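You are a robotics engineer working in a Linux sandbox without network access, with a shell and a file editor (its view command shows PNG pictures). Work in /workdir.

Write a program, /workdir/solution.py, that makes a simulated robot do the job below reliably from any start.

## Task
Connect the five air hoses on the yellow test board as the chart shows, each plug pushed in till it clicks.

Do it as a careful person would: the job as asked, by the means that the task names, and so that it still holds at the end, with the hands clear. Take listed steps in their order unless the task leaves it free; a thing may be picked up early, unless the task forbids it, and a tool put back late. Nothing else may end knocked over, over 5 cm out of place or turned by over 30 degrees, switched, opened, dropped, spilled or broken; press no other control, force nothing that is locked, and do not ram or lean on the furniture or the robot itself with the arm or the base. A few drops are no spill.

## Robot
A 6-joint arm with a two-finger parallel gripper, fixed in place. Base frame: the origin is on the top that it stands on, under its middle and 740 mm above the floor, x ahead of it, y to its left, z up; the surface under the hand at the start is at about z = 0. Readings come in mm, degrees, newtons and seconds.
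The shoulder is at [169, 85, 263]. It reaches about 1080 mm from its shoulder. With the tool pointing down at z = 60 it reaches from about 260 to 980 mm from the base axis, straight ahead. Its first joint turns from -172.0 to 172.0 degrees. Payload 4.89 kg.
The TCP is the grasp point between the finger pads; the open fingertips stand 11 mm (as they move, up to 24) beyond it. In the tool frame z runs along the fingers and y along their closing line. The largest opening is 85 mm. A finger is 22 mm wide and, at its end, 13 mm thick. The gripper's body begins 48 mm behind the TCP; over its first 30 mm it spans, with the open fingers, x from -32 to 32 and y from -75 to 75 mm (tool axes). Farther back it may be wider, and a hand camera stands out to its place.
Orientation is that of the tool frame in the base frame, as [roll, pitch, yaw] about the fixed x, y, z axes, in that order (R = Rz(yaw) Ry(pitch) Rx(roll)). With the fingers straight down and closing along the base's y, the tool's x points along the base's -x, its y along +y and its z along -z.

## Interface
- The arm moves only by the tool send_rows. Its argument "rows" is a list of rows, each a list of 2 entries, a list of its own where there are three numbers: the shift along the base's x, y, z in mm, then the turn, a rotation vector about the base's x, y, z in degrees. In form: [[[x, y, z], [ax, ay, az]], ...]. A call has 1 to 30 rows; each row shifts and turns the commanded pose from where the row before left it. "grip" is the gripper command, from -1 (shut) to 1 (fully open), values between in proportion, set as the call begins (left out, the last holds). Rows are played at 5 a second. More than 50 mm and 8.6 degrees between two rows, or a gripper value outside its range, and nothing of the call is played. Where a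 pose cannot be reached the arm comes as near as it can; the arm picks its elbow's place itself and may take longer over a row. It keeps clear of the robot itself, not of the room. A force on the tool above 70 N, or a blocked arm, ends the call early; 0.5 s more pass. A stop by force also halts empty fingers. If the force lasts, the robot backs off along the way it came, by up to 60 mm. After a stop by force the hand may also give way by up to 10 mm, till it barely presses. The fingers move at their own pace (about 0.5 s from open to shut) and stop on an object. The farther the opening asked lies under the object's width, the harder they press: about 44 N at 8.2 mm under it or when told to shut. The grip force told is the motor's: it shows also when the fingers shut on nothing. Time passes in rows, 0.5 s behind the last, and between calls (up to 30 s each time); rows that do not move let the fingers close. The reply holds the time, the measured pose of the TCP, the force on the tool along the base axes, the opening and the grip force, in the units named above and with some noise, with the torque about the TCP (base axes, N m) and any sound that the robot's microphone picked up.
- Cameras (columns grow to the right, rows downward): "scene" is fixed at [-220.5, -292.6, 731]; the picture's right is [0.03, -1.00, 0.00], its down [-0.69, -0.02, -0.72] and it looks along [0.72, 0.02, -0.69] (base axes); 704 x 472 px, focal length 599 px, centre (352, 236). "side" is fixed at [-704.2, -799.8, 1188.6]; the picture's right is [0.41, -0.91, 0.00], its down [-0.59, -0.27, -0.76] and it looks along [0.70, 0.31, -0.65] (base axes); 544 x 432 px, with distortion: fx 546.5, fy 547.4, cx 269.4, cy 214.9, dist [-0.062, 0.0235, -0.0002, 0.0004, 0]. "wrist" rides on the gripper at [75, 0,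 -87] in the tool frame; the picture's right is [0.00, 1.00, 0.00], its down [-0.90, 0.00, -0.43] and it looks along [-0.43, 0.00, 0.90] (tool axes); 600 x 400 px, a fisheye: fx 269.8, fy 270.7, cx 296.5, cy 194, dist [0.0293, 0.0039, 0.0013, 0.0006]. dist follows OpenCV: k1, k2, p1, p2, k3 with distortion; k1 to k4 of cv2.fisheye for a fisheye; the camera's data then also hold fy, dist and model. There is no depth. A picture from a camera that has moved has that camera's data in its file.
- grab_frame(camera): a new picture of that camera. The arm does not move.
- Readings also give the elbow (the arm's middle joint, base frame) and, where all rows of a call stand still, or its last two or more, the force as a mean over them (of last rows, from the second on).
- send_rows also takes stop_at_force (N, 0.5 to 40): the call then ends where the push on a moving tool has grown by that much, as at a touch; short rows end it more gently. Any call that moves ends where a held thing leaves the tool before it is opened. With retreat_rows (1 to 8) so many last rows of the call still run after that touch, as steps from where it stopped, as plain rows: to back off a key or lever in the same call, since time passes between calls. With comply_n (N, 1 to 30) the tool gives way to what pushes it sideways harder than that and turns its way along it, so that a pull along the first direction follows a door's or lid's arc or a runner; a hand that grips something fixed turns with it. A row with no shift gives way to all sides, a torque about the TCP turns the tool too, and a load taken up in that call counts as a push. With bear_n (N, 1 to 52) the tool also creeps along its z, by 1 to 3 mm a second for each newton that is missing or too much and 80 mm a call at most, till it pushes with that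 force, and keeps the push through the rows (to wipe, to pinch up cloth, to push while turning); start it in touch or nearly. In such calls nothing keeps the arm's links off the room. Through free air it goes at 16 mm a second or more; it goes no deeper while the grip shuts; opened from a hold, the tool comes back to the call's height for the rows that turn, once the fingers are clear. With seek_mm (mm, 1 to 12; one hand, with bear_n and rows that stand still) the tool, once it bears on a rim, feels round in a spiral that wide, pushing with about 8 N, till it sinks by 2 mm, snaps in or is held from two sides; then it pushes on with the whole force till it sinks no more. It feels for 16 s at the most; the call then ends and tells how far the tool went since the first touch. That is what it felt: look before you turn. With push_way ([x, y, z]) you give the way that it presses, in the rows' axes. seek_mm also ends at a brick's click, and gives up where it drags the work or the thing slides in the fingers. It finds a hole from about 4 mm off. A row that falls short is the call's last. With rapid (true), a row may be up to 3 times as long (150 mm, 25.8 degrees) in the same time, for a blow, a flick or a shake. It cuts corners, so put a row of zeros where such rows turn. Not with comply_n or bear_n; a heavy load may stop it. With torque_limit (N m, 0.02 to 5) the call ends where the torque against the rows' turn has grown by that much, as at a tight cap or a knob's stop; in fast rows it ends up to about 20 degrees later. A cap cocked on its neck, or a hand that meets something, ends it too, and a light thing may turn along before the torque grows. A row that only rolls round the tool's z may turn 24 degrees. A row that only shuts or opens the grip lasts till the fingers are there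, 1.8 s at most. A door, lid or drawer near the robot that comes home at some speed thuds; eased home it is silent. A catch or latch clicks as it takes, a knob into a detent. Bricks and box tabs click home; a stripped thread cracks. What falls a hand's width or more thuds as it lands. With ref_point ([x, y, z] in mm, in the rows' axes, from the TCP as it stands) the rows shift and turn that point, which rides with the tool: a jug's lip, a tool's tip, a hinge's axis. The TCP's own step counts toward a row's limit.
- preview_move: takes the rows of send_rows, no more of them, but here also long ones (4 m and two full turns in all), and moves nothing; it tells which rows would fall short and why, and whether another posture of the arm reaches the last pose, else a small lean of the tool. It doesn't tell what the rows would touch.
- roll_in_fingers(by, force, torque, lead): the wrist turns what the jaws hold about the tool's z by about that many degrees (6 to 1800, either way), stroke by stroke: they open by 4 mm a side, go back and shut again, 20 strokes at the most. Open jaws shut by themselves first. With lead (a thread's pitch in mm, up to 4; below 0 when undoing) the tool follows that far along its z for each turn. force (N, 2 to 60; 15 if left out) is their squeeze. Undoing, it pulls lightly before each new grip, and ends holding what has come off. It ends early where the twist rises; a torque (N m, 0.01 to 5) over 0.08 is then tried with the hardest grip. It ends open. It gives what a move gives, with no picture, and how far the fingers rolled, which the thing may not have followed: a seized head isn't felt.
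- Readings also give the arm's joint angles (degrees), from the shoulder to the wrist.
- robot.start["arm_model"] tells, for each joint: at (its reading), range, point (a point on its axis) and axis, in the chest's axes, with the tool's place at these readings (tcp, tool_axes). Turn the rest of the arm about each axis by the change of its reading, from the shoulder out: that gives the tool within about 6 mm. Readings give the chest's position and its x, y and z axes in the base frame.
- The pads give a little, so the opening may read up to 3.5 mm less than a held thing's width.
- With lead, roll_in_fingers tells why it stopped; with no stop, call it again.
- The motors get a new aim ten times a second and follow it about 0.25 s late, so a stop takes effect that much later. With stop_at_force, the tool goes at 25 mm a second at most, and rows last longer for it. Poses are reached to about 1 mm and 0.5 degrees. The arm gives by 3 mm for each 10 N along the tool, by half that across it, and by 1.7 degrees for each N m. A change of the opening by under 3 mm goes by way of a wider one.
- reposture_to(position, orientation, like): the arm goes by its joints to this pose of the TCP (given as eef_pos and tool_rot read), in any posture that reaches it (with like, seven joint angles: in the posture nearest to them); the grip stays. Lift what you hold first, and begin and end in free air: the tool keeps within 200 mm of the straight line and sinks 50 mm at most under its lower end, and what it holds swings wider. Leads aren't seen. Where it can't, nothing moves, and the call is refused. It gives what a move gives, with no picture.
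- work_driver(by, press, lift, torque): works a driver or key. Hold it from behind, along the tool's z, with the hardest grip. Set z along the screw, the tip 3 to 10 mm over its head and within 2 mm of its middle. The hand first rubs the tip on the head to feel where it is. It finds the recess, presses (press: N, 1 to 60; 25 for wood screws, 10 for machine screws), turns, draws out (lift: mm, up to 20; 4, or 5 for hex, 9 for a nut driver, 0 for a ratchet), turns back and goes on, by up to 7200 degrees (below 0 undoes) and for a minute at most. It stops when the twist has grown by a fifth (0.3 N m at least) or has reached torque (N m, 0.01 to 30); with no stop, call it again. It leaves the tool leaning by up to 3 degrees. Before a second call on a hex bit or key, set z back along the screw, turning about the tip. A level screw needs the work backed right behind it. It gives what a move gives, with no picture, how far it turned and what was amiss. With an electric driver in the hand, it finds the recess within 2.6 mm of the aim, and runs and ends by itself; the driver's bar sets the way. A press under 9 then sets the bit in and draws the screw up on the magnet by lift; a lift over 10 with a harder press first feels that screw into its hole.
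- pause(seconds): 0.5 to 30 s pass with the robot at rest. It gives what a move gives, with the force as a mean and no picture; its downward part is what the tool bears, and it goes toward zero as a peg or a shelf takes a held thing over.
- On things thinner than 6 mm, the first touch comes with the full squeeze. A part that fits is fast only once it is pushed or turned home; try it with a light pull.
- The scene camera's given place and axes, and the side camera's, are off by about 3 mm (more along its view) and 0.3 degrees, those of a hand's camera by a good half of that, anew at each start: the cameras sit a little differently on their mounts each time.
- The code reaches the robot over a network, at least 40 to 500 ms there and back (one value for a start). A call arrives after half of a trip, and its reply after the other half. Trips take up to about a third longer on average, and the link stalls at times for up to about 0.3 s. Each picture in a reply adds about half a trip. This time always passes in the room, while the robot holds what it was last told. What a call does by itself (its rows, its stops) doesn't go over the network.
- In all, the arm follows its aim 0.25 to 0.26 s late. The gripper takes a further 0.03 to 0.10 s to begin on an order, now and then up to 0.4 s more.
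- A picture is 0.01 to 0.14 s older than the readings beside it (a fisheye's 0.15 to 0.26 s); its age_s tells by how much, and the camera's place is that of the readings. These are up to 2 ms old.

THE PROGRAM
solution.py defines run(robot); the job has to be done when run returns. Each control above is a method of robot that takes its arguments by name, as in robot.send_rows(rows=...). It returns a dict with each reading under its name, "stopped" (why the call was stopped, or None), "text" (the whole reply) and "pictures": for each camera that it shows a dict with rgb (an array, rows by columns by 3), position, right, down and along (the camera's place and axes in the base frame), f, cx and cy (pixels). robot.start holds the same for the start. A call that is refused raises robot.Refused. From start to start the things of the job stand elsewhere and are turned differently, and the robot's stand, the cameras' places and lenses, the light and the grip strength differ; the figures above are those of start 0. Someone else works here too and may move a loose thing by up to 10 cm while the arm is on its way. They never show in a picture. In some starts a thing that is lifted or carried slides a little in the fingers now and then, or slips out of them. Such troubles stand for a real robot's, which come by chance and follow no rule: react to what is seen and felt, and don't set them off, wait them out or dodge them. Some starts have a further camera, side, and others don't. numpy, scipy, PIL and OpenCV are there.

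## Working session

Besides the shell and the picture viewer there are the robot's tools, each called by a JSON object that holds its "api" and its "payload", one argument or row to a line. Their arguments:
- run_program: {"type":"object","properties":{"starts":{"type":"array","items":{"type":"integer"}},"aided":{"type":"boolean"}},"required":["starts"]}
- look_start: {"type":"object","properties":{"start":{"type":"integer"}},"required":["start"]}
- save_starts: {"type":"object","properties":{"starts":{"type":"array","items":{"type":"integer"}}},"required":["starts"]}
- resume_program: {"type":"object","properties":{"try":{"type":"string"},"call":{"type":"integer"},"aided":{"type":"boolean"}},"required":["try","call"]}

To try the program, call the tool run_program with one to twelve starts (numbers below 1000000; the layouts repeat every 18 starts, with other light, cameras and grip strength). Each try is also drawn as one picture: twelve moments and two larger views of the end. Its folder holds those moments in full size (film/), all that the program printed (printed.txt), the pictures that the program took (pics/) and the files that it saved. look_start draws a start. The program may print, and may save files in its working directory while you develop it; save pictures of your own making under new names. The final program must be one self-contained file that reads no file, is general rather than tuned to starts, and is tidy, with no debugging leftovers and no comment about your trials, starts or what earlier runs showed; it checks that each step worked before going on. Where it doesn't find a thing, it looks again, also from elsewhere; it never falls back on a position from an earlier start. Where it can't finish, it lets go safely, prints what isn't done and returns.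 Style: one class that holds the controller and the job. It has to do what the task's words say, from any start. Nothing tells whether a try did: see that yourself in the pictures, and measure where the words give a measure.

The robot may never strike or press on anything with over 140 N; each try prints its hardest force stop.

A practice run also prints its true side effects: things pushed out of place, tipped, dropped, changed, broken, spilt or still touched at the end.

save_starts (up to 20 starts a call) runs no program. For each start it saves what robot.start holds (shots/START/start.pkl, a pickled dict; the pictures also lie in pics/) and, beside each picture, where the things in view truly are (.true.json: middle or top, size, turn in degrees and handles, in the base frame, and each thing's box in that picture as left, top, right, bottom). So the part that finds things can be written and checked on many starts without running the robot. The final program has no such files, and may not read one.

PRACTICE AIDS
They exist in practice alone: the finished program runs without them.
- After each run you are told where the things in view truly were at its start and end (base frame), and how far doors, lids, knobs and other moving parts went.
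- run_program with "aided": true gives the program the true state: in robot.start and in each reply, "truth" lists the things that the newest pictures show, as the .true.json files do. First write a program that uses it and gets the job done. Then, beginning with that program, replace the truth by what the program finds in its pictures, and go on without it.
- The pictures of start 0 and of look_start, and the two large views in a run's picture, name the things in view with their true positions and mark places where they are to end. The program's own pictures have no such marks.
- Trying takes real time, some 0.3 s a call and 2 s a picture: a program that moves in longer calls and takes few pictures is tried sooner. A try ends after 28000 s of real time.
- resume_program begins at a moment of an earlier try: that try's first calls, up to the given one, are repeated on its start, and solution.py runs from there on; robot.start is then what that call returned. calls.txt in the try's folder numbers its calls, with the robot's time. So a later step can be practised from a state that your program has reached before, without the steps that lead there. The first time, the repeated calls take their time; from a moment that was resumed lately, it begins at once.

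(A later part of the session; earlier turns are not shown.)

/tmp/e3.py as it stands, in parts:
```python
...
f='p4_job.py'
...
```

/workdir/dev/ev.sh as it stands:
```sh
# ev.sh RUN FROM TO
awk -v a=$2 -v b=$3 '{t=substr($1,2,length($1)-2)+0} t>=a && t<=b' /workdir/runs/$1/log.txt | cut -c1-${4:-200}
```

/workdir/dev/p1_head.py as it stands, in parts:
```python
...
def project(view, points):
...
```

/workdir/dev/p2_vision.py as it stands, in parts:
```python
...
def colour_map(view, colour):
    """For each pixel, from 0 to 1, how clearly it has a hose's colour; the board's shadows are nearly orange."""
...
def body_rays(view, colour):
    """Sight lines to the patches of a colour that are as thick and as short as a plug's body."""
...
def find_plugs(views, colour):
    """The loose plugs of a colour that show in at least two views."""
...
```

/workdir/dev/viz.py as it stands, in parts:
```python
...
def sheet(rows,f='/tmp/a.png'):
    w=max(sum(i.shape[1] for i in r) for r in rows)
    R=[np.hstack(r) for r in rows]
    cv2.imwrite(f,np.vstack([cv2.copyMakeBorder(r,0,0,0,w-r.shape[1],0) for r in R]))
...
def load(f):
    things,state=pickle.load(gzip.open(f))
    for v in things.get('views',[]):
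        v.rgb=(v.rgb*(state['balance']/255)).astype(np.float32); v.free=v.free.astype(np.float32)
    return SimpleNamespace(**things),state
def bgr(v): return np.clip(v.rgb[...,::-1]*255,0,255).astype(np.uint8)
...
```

{"api": "run_program", "payload": {
  "starts": [1,5,6,7,9,11],
  "aided": true
}}

```text
start 1: the program ran to its end; ended at 1100 s after 448 calls; force stops 0; side effects: none; picture: runs/019_start1/film.png
truly, at the start (base frame, mm): green air hose middle [436.0, -244.0, 4.0]; green hose plug middle [245.0, -237.0, 7.0], turned -179.0 degrees; green hose plug middle [627.0, -252.0, 7.0], turned 175.0 degrees; orange air hose middle [557.0, -361.0, 4.0]; orange hose plug middle [366.0, -364.0, 7.0], turned 175.0 degrees; orange hose plug middle [748.0, -355.0, 7.0], turned -178.0 degrees; yellow air hose middle [471.0, -287.0, 4.0]; yellow hose plug middle [280.0, -289.0, 7.0], turned 174.0 degrees; yellow hose plug middle [662.0, -285.0, 7.0], turned 176.0 degrees; red air hose middle [505.0, -222.0, 4.0]; red hose plug middle [317.0, -187.0, 7.0], turned 170.0 degrees; red hose plug middle [695.0, -232.0, 7.0], turned 176.0 degrees; blue air hose middle [424.0, -328.0, 4.0]; blue hose plug middle [237.0, -360.0, 7.0], turned -149.0 degrees; blue hose plug middle [615.0, -324.0, 7.0], turned 152.0 degrees; air plan chart middle [431.0, 107.0, 133.0], turned 10.0 degrees
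truly, at the end (base frame, mm): green air hose middle [303.0, -95.0, 151.0]; green hose plug middle [400.0, -129.0, 61.0], turned 38.0 degrees; green hose plug middle [195.0, -70.0, 67.0], turned -135.0 degrees; orange air hose middle [350.0, -102.0, 153.0]; orange hose plug middle [440.0, -129.0, 61.0], turned 74.0 degrees; orange hose plug middle [245.0, -70.0, 67.0], turned -152.0 degrees; yellow air hose middle [399.0, -91.0, 154.0]; yellow hose plug middle [480.0, -129.0, 61.0], turned 180.0 degrees; yellow hose plug middle [330.0, -60.0, 57.0], turned -105.0 degrees; red air hose middle [584.0, -93.0, 161.0]; red hose plug middle [650.0, -70.0, 67.0], turned 105.0 degrees; red hose plug middle [520.0, -128.0, 61.0], turned 2.0 degrees; blue air hose middle [654.0, -91.0, 153.0]; blue hose plug middle [755.0, -71.0, 67.0], turned 61.0 degrees; blue hose plug middle [560.0, -129.0, 61.0], turned -61.0 degrees; air plan chart middle [460.0, 104.0, 133.0], turned 10.0 degrees
[257] MISHAP0 sweep green 316.97 333.0 -5.67 50.0 14.0 0.0 0.0
[282] MISHAP0 sweep green 325.54 339.0 -5.67 50.0 14.0 0.0 0.0
[764] MISHAP0 free end not at once 0
[790] MISHAP0 sweep blue 365.85 309.0 11.33 110.0 9.0 280.0 -20.0
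[815] MISHAP0 free end not at once 0
[825] MISHAP0 replug blue
[890] MISHAP0 free end not at once 0
[900] MISHAP0 replug blue
[974] MISHAP0 free end not at once 0
[1067] MISHAP0 press again valve 4 1.05
[1100] SEATED 10 True setbacks 0

start 5: the program ran to its end; ended at 1079 s after 431 calls; force stops 0; side effects: none; picture: runs/019_start5/film.png
truly, at the start (base frame, mm): green air hose middle [143.0, 505.0, 4.0]; green hose plug middle [135.0, 314.0, 7.0], turned -98.0 degrees; green hose plug middle [144.0, 696.0, 7.0], turned -93.0 degrees; orange air hose middle [226.0, 552.0, 4.0]; orange hose plug middle [248.0, 362.0, 7.0], turned -94.0 degrees; orange hose plug middle [186.0, 738.0, 7.0], turned -72.0 degrees; yellow air hose middle [167.0, 402.0, 4.0]; yellow hose plug middle [147.0, 212.0, 7.0], turned -110.0 degrees; yellow hose plug middle [171.0, 592.0, 7.0], turned -120.0 degrees; red air hose middle [86.0, 567.0, 4.0]; red hose plug middle [84.0, 376.0, 7.0], turned -83.0 degrees; red hose plug middle [87.0, 758.0, 7.0], turned -109.0 degrees; blue air hose middle [205.0, 462.0, 4.0]; blue hose plug middle [226.0, 273.0, 7.0], turned -77.0 degrees; blue hose plug middle [169.0, 649.0, 7.0], turned -68.0 degrees; air plan chart middle [-222.0, 447.0, 133.0], turned 102.0 degrees
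truly, at the end (base frame, mm): green air hose middle [-6.0, 303.0, 152.0]; green hose plug middle [-30.0, 195.0, 67.0], turned 112.0 degrees; green hose plug middle [29.0, 399.0, 61.0], turned -33.0 degrees; orange air hose middle [1.0, 350.0, 154.0]; orange hose plug middle [29.0, 440.0, 61.0], turned 179.0 degrees; orange hose plug middle [-29.0, 245.0, 68.0], turned -91.0 degrees; yellow air hose middle [1.0, 408.0, 153.0]; yellow hose plug middle [29.0, 480.0, 61.0], turned 67.0 degrees; yellow hose plug middle [-40.0, 330.0, 57.0], turned -6.0 degrees; red air hose middle [3.0, 584.0, 162.0]; red hose plug middle [-29.0, 650.0, 67.0], turned -163.0 degrees; red hose plug middle [29.0, 520.0, 61.0], turned 117.0 degrees; blue air hose middle [-3.0, 654.0, 154.0]; blue hose plug middle [-29.0, 755.0, 68.0], turned -155.0 degrees; blue hose plug middle [29.0, 560.0, 61.0], turned -11.0 degrees; air plan chart middle [-222.0, 447.0, 133.0], turned 102.0 degrees
[443] MISHAP the orange plug sits badly in the fingers
[607] MISHAP0 no click LIFT UP
[642] MISHAP0 free end not at once 0
[653] MISHAP0 replug red
[873] MISHAP0 free end not at once 0
[884] MISHAP0 replug blue
[949] MISHAP0 free end not at once 0
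[1043] MISHAP0 press again valve 2 1.07
[1079] SEATED 10 True setbacks 1

start 6: the program ran to its end; ended at 1000 s after 411 calls; force stops 0; side effects: none; picture: runs/019_start6/film.png
truly, at the start (base frame, mm): green air hose middle [183.0, 443.0, 7.0]; green hose plug middle [113.0, 269.0, 7.0], turned -83.0 degrees; green hose plug middle [301.0, 589.0, 7.0], turned 14.0 degrees; orange air hose middle [268.0, 473.0, 4.0]; orange hose plug middle [264.0, 282.0, 7.0], turned -88.0 degrees; orange hose plug middle [270.0, 664.0, 7.0], turned -91.0 degrees; yellow air hose middle [178.0, 363.0, 4.0]; yellow hose plug middle [167.0, 172.0, 7.0], turned -84.0 degrees; yellow hose plug middle [186.0, 553.0, 7.0], turned -92.0 degrees; red air hose middle [129.0, 540.0, 4.0]; red hose plug middle [109.0, 350.0, 7.0], turned -85.0 degrees; red hose plug middle [147.0, 730.0, 7.0], turned -104.0 degrees; blue air hose middle [213.0, 480.0, 4.0]; blue hose plug middle [228.0, 290.0, 7.0], turned -73.0 degrees; blue hose plug middle [198.0, 671.0, 7.0], turned -107.0 degrees
truly, at the end (base frame, mm): green air hose middle [-6.0, 303.0, 152.0]; green hose plug middle [29.0, 400.0, 61.0], turned 146.0 degrees; green hose plug middle [-30.0, 195.0, 67.0], turned -68.0 degrees; orange air hose middle [-2.0, 349.0, 153.0]; orange hose plug middle [-30.0, 245.0, 67.0], turned 91.0 degrees; orange hose plug middle [29.0, 440.0, 61.0], turned -26.0 degrees; yellow air hose middle [1.0, 408.0, 153.0]; yellow hose plug middle [29.0, 480.0, 61.0], turned 68.0 degrees; yellow hose plug middle [-40.0, 330.0, 57.0], turned -8.0 degrees; red air hose middle [-2.0, 584.0, 162.0]; red hose plug middle [-29.0, 650.0, 67.0], turned -163.0 degrees; red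 hose plug middle [28.0, 520.0, 62.0], turned 101.0 degrees; blue air hose middle [-6.0, 654.0, 153.0]; blue hose plug middle [-30.0, 755.0, 67.0], turned -153.0 degrees; blue hose plug middle [29.0, 560.0, 61.0], turned -31.0 degrees; air plan chart middle [-269.0, 448.0, 133.0], turned 93.0 degrees
[584] MISHAP0 no click SWING B
[610] MISHAP0 no click SWING B
[632] MISHAP0 no click SWING B
[661] MISHAP0 no click SWING B
[664] MISHAP the plug did not click into SWING B
[830] MISHAP0 free end not at once 0
[841] MISHAP0 replug blue
[904] MISHAP0 free end not at once 0
[1000] SEATED 10 True setbacks 1

start 7: the program ran to its end; ended at 1301 s after 457 calls; force stops 0; side effects: none; picture: runs/019_start7/film.png
truly, at the start (base frame, mm): green air hose middle [114.0, 539.0, 8.0]; green hose plug middle [86.0, 351.0, 13.0], turned -173.0 degrees; green hose plug middle [158.0, 725.0, 7.0], turned -4.0 degrees; orange air hose middle [232.0, 564.0, 4.0]; orange hose plug middle [261.0, 375.0, 7.0], turned -82.0 degrees; orange hose plug middle [211.0, 754.0, 7.0], turned -107.0 degrees; yellow air hose middle [175.0, 437.0, 4.0]; yellow hose plug middle [170.0, 246.0, 7.0], turned -98.0 degrees; yellow hose plug middle [167.0, 628.0, 7.0], turned -84.0 degrees; red air hose middle [113.0, 451.0, 4.0]; red hose plug middle [114.0, 260.0, 7.0], turned -68.0 degrees; red hose plug middle [112.0, 642.0, 7.0], turned -97.0 degrees; blue air hose middle [238.0, 371.0, 7.0]; blue hose plug middle [232.0, 182.0, 7.0], turned -48.0 degrees; blue hose plug middle [274.0, 558.0, 7.0], turned 74.0 degrees; air plan chart middle [-204.0, 440.0, 133.0], turned 80.0 degrees
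truly, at the end (base frame, mm): green air hose middle [-29.0, 289.0, 134.0]; green hose plug middle [-30.0, 195.0, 67.0], turned -177.0 degrees; green hose plug middle [29.0, 399.0, 61.0], turned -33.0 degrees; orange air hose middle [-10.0, 348.0, 153.0]; orange hose plug middle [-29.0, 245.0, 67.0], turned 128.0 degrees; orange hose plug middle [29.0, 440.0, 61.0], turned -16.0 degrees; yellow air hose middle [-12.0, 397.0, 154.0]; yellow hose plug middle [-39.0, 330.0, 57.0], turned -152.0 degrees; yellow hose plug middle [29.0, 480.0, 61.0], turned 34.0 degrees; red air hose middle [4.0, 583.0, 161.0]; red hose plug middle [29.0, 520.0, 61.0], turned -75.0 degrees; red hose plug middle [-29.0, 650.0, 68.0], turned 18.0 degrees; blue air hose middle [4.0, 667.0, 153.0]; blue hose plug middle [29.0, 561.0, 61.0], turned 113.0 degrees; blue hose plug middle [-30.0, 755.0, 67.0], turned -37.0 degrees; air plan chart middle [-204.0, 440.0, 133.0], turned 80.0 degrees
[132] MISHAP0 free end not at once 0
[146] MISHAP0 replug yellow
[330] MISHAP a move ended early (stopped in row 12: the held thing left the tool; the commanded pose is now the measured one)
[334] MISHAP0 heard ['thud']
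[512] MISHAP0 no click LIFT UP
[658] MISHAP a move ended early (stopped in row 9: the held thing left the tool; the commanded pose is now the measured one)
[766] MISHAP0 free end not at once 0
[799] MISHAP0 sweep blue 364.37 303.0 6.77 110.0 14.0 260.0 -20.0
[1161] MISHAP0 no click valve 2
[1301] SEATED 10 True setbacks 2

start 9: the program ran to its end; ended at 834 s after 377 calls; force stops 0; side effects: red hose a on the floor; red hose b on the floor; picture: runs/019_start9/film.png
truly, at the start (base frame, mm): green air hose middle [466.0, -221.0, 6.0]; green hose plug middle [284.0, -162.0, 16.0], turned 157.0 degrees; green hose plug middle [652.0, -260.0, 7.0], turned 171.0 degrees; orange air hose middle [382.0, -349.0, 7.0]; orange hose plug middle [196.0, -305.0, 7.0], turned -16.0 degrees; orange hose plug middle [570.0, -377.0, 7.0], turned -131.0 degrees; yellow air hose middle [421.0, -318.0, 4.0]; yellow hose plug middle [239.0, -373.0, 7.0], turned -159.0 degrees; yellow hose plug middle [609.0, -289.0, 7.0], turned -160.0 degrees; red air hose middle [583.0, -393.0, -31.0]; red hose plug middle [557.0, -483.0, -177.0], turned -133.0 degrees; red hose plug middle [633.0, -237.0, 11.0], turned -38.0 degrees; blue air hose middle [395.0, -191.0, 4.0]; blue hose plug middle [204.0, -188.0, 7.0], turned -169.0 degrees; blue hose plug middle [586.0, -196.0, 7.0], turned 166.0 degrees; air plan chart middle [535.0, 145.0, 133.0], turned 8.0 degrees
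truly, at the end (base frame, mm): green air hose middle [298.0, -89.0, 149.0]; green hose plug middle [195.0, -70.0, 67.0], turned 106.0 degrees; green hose plug middle [399.0, -129.0, 61.0], turned -153.0 degrees; orange air hose middle [347.0, -98.0, 155.0]; orange hose plug middle [245.0, -70.0, 69.0], turned -16.0 degrees; orange hose plug middle [440.0, -129.0, 61.0], turned -107.0 degrees; yellow air hose middle [399.0, -90.0, 154.0]; yellow hose plug middle [480.0, -129.0, 61.0], turned 179.0 degrees; yellow hose plug middle [330.0, -60.0, 57.0], turned -105.0 degrees; red air hose middle [621.0, -599.0, -733.0]; red hose plug middle [683.0, -418.0, -733.0], turned 161.0 degrees; red hose plug middle [568.0, -782.0, -733.0], turned -17.0 degrees; blue air hose middle [393.0, -223.0, 6.0]; blue hose plug middle [203.0, -226.0, 8.0], turned 1.0 degrees; blue hose plug middle [584.0, -218.0, 7.0], turned 163.0 degrees; air plan chart middle [535.0, 145.0, 133.0], turned 8.0 degrees
[89] MISHAP0 heard ['thud,', 'thud']
[258] MISHAP0 sweep green 316.98 333.0 -5.67 50.0 14.0 0.0 0.0
[433] MISHAP0 no click valve 2
[462] MISHAP0 no click valve 2
[508] MISHAP0 not seen orange
[602] MISHAP0 over the edge
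[620] MISHAP0 over the edge
[689] MISHAP0 over the edge
[708] MISHAP0 over the edge
[740] MISHAP no plug can be taken
[753] MISHAP no plug can be taken
[765] MISHAP no plug can be taken
[778] MISHAP no plug can be taken
[790] MISHAP no plug can be taken
[802] MISHAP no plug can be taken
[815] MISHAP no plug can be taken
[828] MISHAP no plug can be taken
[834] SEATED 6 False setbacks 8

start 11: the program ran to its end; ended at 801 s after 339 calls; force stops 0; side effects: none; picture: runs/019_start11/film.png
truly, at the start (base frame, mm): green air hose middle [728.0, -37.0, 4.0]; green hose plug middle [537.0, -35.0, 7.0], turned 179.0 degrees; green hose plug middle [919.0, -39.0, 7.0], turned 173.0 degrees; orange air hose middle [785.0, -174.0, 4.0]; orange hose plug middle [594.0, -174.0, 7.0], turned 173.0 degrees; orange hose plug middle [976.0, -172.0, 7.0], turned 176.0 degrees; yellow air hose middle [860.0, -70.0, 4.0]; yellow hose plug middle [671.0, -93.0, 7.0], turned -180.0 degrees; yellow hose plug middle [1050.0, -46.0, 7.0], turned -177.0 degrees; red air hose middle [834.0, 8.0, 4.0]; red hose plug middle [643.0, 6.0, 7.0], turned -166.0 degrees; red hose plug middle [1025.0, 10.0, 7.0], turned 162.0 degrees; blue air hose middle [772.0, -137.0, 4.0]; blue hose plug middle [581.0, -135.0, 7.0], turned -167.0 degrees; blue hose plug middle [963.0, -137.0, 7.0], turned 158.0 degrees
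truly, at the end (base frame, mm): green air hose middle [604.0, 106.0, 151.0]; green hose plug middle [700.0, 71.0, 61.0], turned 27.0 degrees; green hose plug middle [495.0, 130.0, 67.0], turned -124.0 degrees; orange air hose middle [648.0, 98.0, 153.0]; orange hose plug middle [545.0, 130.0, 67.0], turned -5.0 degrees; orange hose plug middle [739.0, 71.0, 61.0], turned -113.0 degrees; yellow air hose middle [709.0, 96.0, 153.0]; yellow hose plug middle [780.0, 71.0, 61.0], turned -24.0 degrees; yellow hose plug middle [630.0, 139.0, 57.0], turned -101.0 degrees; red air hose middle [886.0, 106.0, 161.0]; red hose plug middle [950.0, 130.0, 67.0], turned 0.0 degrees; red hose plug middle [820.0, 71.0, 62.0], turned -115.0 degrees; blue air hose middle [957.0, 105.0, 154.0]; blue hose plug middle [1055.0, 130.0, 67.0], turned 150.0 degrees; blue hose plug middle [861.0, 71.0, 61.0], turned -65.0 degrees; air plan chart middle [839.0, 322.0, 133.0], turned 0.0 degrees
[515] MISHAP0 sweep red 348.17 303.0 4.53 50.0 9.0 20.0 20.0
[566] MISHAP0 sweep red 349.93 303.0 6.33 110.0 14.0 20.0 20.0
[800] SEATED 10 True setbacks 0
```

```bash
cd /workdir/dev; for r in 1 5 6 7; do echo "== $r"; grep -B12 -A1 "free end not" ../runs/019_start$r/log.txt | grep "landing\|free end\|landed\|replug" | cut -c1-120; done; cat > /tmp/d6.py <<'E'
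import sys; sys.path.insert(0,'/workdir/dev')
from viz import *
ims=[]
for run,tag in [a.split(':') for a in sys.argv[1:]]:
    F=sorted(glob.glob(f'/workdir/runs/{run}/k*_landed.pkl')); f=min(F,key=lambda f:abs(int(f.split('/k')[-1][:4])-int(tag)))
    t,s=load(f); c=t.colour; v=t.views[0]
    T=[((np.array(x['centre'])-s['origin'])@s['axes']).round() for x in s['truth'] if x['name']==c+' hose plug']
    print(f,c,T,s['landings'][c],[(v.position+r*(v.position[2]-18)/-r[2]).round() for r in body_rays(v,c)], s['table_edge'])
    ims.append(bgr(v))
sheet([ims[i:i+3] for i in range(0,len(ims),3)])
E
python3 /tmp/d6.py 019_start1:764 019_start1:815 019_start5:642 019_start5:873 019_start6:904 019_start7:132
```

```text
== 1
[709] landing 43.81 LIFT DOWN 285.0 33.8
[764] MISHAP0 free end not at once 0
[815] MISHAP0 free end not at once 0
[825] MISHAP0 replug blue
[838] landing 67.02 LIFT DOWN 315.0 27.3
[890] MISHAP0 free end not at once 0
[900] MISHAP0 replug blue
[913] landing 70.49 valve 5 225.0 -11.7
[974] MISHAP0 free end not at once 0
== 5
[642] MISHAP0 free end not at once 0
[653] MISHAP0 replug red
[811] landing 44.32 LIFT DOWN 275.0 35.1
[873] MISHAP0 free end not at once 0
[884] MISHAP0 replug blue
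[897] landing 52.64 valve 5 305.0 35.1
[949] MISHAP0 free end not at once 0
== 6
[774] landing 44.12 LIFT DOWN 275.0 35.1
[830] MISHAP0 free end not at once 0
[841] MISHAP0 replug blue
[853] landing 52.43 valve 5 305.0 35.1
[904] MISHAP0 free end not at once 0
== 7
[74] landing 7.12 valve 3 305.0 9.1
[132] MISHAP0 free end not at once 0
[146] MISHAP0 replug yellow
[705] landing 44.43 LIFT DOWN 275.0 35.1
[766] MISHAP0 free end not at once 0
/workdir/runs/019_start1/k0764_landed.pkl blue [array([546.,  86.,  15.]), array([275.,  59.,  67.])] 318.8 [array([546.,  84.,  18.])] -300.0
/workdir/runs/019_start1/k0815_landed.pkl blue [array([572.,  86.,  13.]), array([275.,  59.,  67.])] 309.0 [array([572.,  83.,  18.])] -300.0
/workdir/runs/019_start5/k0642_landed.pkl red [array([387., 237.,  15.]), array([170.,  60.,  67.])] 332.3 [array([388., 234.,  18.])] -316.0
/workdir/runs/019_start5/k0873_landed.pkl blue [array([531., 182.,  14.]), array([275.,  60.,  67.])] 310.1 [array([531., 177.,  18.])] -316.0
/workdir/runs/019_start6/k0904_landed.pkl blue [array([351.,  40.,  14.]), array([79.,  1., 61.])] 340.1 [array([353.,  37.,  18.])] -316.0
/workdir/runs/019_start7/k0132_landed.pkl yellow [array([ 131., -185.,   19.]), array([ 0.,  1., 61.])] 314.1 [] -320.0
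```

View /tmp/a.png

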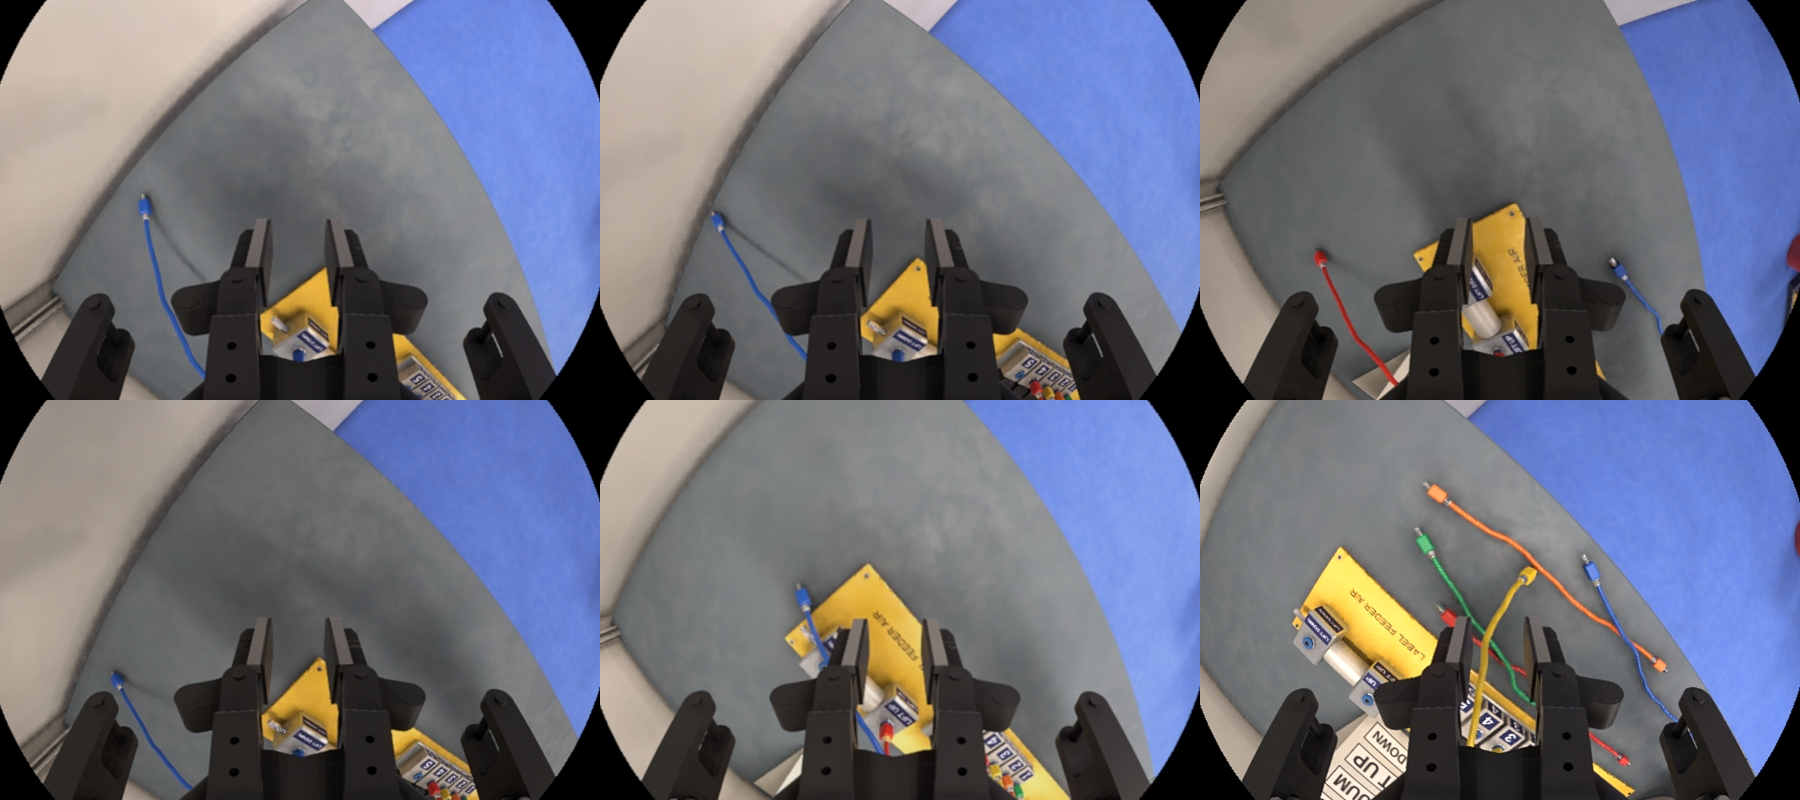

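```bash
cd /workdir/dev; cat > /tmp/d7.py <<'E'
import sys; sys.path.insert(0,'/workdir/dev')
from viz import *
t,s=load(glob.glob('/workdir/runs/019_start7/k0132*')[0]); v=t.views[0]
u=project(v,[131,-185,19]).astype(int)
cr=lambda im: cv2.resize(im[u[1]-30:u[1]+30,u[0]-30:u[0]+30],None,fx=6,fy=6,interpolation=0)
m=cv2.cvtColor((colour_map(v,'yellow')*255).astype(np.uint8),cv2.COLOR_GRAY2BGR)
row=[cr(bgr(v)),cr(m)]
F=sorted(glob.glob('/workdir/runs/019_start7/k014*survey*')); t2,s2=load(F[0]); print(F,[len(body_rays(w,'yellow')) for w in t2.views],find_plugs(t2.views,'yellow'))
print(v.colours['hsv'][u[1]-3:u[1]+3,u[0]-3:u[0]+3,0].round(), s['balance'])
sheet([row])
E
python3 /tmp/d7.py; echo; grep "landing\|landed\|sweep\|dear" ../runs/019_start11/log.txt | cut -c1-140; echo; sh ev.sh 019_start1 225 330 150 | grep -v steer;  sh ev.sh 019_start1 960 1000 150 | grep -v steer
```

```text
['/workdir/runs/019_start7/k0146_survey.pkl'] [0, 0, 0, 1] []
[[ 45.  45.  45.  44.  44.  44.]
 [ 45.  45.  45.  44.  44.  45.]
 [ 44.  44.  45.  45.  45.  45.]
 [ 44.  43.  44.  45.  45.  46.]
 [ 37.  40.  42.  44.  45.  46.]
 [264.  25.  40.  43.  45.  46.]] [1.03 1.01 0.97]

[52] landing 5.54 valve 3 315.0 5.2
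[103] landed [9.11, -24.99, 18.0] 317.54 288.3
[180] landing 8.01 valve 1 305.0 23.4
[230] landed [-43.35, -59.36, 18.0] 312.61 269.34
[315] landing 70.5 valve 2 295.0 36.4
[369] landed [-26.42, -35.98, 18.0] 321.71 262.78
[454] landing 75.5 valve 4 295.0 33.8
[508] landed [41.46, 81.12, 18.0] 348.17 273.94
[515] dear inf 28.88 {}
[515] MISHAP0 sweep red 348.17 303.0 4.53 50.0 9.0 20.0 20.0
[550] landed [151.27, 169.74, 18.0] 349.93 300.23
[566] dear inf 40.9 {}
[566] MISHAP0 sweep red 349.93 303.0 6.33 110.0 14.0 20.0 20.0
[592] landed [-34.07, -40.17, 18.0] 292.79 284.64
[673] landing 90.14 valve 5 205.0 -24.7
[732] landed [-11.63, -54.32, 18.0] 191.39 282.18

[231] seek  it sank and bears again, or is h 10.85 [0.02, -0.58] ['snap']
[233] press True 10.85 [1.1, 0.8, 0.9] ['snap']
[241] landed [-39.47, -43.02, 18.0] 316.97 258.99
[257]  plug [106.8, -174.8, 16.5] [294.0, 49.0, 12.0] [0.19, 0.15] 0.07 1.0 true off [-1.3, 0.5, 1.6, 2.0, 4.9]
[257] dear 239.21 56.8 {'blue': 62}
[257] MISHAP0 sweep green 316.97 333.0 -5.67 50.0 14.0 0.0 0.0
[274] landed [-9.12, -35.44, 18.0] 325.54 275.29
[282]  plug [145.5, -154.4, 13.5] [304.0, 39.0, 0.0] [0.14, 0.2] -0.04 1.0 true off [-0.6, 0.2, 1.7, 2.7, 7.6]
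[282] dear 217.76 68.7 {}
[282] MISHAP0 sweep green 325.54 339.0 -5.67 50.0 14.0 0.0 0.0
[298] landed [13.96, -13.85, 18.0] 337.4 283.11
[309]  plug [178.9, -106.8, 13.0] [326.0, 40.0, 15.0] [0.15, 0.21, 0.13] 0.27 1.0 true off [-0.8, -0.0, 2.2, 2.2, 4.6]
[309] grasp 33.07 {}
[316] hold 18.7 22.8 [-3.74, 0.0, 20.61] 42.12
[329]  plug [-285.2, 59.4, 99.3] [-40.0, 90.0, 0.0] [14.0] -0.56 0.91 true off [1.2, -0.7, -1.5, 1.2, 10.6]
[960] push True 3.1 [-0.06, 0.62] [-0.3, -0.1, 0.2] []
[964] seek  it sank and bears again, or is h 11.36 [0.21, -0.35] ['snap']
[966] press True 11.4 [0.1, 0.2, 1.1] ['snap']
[974] MISHAP0 free end not at once 0
```

View /tmp/a.png

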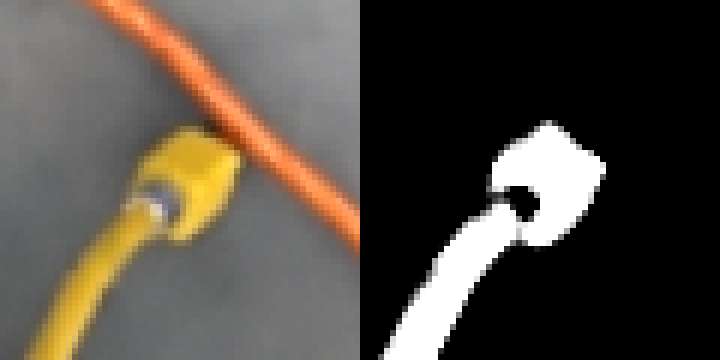

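```bash
cd /workdir/dev; sh ev.sh 019_start11 20 45 330; sh ev.sh 019_start11 505 600 150 | grep -v steer; echo; sh ev.sh 019_start9 20 130 300 | grep -v steer
```

```text
[20] calibration 30 0.07 [779.52, 70.23, 0.09] -0.02 [-0.2, -1.12, -0.3, 0.08, -0.08, 0.02]
[32] grasps blue[-198, -207, 7]=2 blue[181, -209, 7]=17o yellow[-108, -165, 7]=2 green[-242, -106, 7]=2 orange[195, -244, 7]=4 yellow[269, -117, 7]=4 red[245, -61, 7]=48 orange[-185, -246, 7]=25b green[138, -111, 7]=30y red[-135, -66, 7]=info
[32] CHOSE yellow  []
[508] landed [41.46, 81.12, 18.0] 348.17 273.94
[515]  plug [308.1, -53.4, 14.5] [331.0, 42.0, 19.0] [0.12, 0.2] 0.05 1.0 true off [-1.7, 1.9, 0.0, 2.0, 4.4]
[515] dear inf 28.88 {}
[515] MISHAP0 sweep red 348.17 303.0 4.53 50.0 9.0 20.0 20.0
[550] landed [151.27, 169.74, 18.0] 349.93 300.23
[566]  plug [335.3, -48.4, 13.8] [351.0, 34.0, -11.0] [0.14, 0.12] 0.53 1.0 true off [-1.1, 0.5, -0.1, -1.0, 2.1]
[566] dear inf 40.9 {}
[566] MISHAP0 sweep red 349.93 303.0 6.33 110.0 14.0 20.0 20.0
[592] landed [-34.07, -40.17, 18.0] 292.79 284.64

[20] calibration 29 0.09 [479.11, -128.25, -0.06] -0.01 [1.75, -0.77, 0.66, 0.04, 0.0, -0.0]
[34] grasps orange[-283, -177, 7]=2 yellow[-240, -243, 7]=8b red[153, -109, 10]=9 green[-195, -34, 17]=13b orange[88, -248, 7]=15rb yellow[128, -160, 7]=28r green[170, -130, 8]=43r blue[-275, -60, 7]=47 blue[104, -67, 7]=inf
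[34] CHOSE yellow  []
[48]  plug [-239.2, -243.3, 7.6] [200.0, -1.0, 6.0] [0.12, 0.12, 0.09] 0.4 1.0 true off [-1.2, 1.1, -0.6, 1.7, -1.0]
[48] grasp 2.04 {}
[54] hold 13.9 28.2 [-3.43, -0.0, 22.42] 42.0
[54] landing 4.34 valve 3 225.0 -11.7
[78]  plug [-1.4, 2.1, 92.3] [0.0, 90.0, 0.0] [13.9] -2.55 0.79 true off [-1.3, 0.2, 0.3, 0.0, -0.0]
[87] feel 1 True -0.64
[87] lean -1.04 1.0 40.96
[89] MISHAP0 heard ['thud,', 'thud']
[91] push True 2.3 [0.12, -0.83] [-0.6, -0.5, -1.2] []
[95] seek  it sank and bears again, or is h 10.99 [0.93, -0.79] ['snap']
[97] press True 11.03 [0.0, 0.0, 1.4] ['snap']
[109] landed [-4.72, -3.36, 18.0] 213.35 270.79
[119]  plug [-224.7, -146.9, 17.9] [230.0, 44.0, -8.0] [0.13, 0.14, 0.11] 0.39 1.0 true off [-0.5, 1.7, -0.6, 3.0, -1.8]
[119] grasp 16.0 {'orange': 15}
[125] hold 14.5 28.1 [-1.43, 0.0, 17.82] 34.9
```

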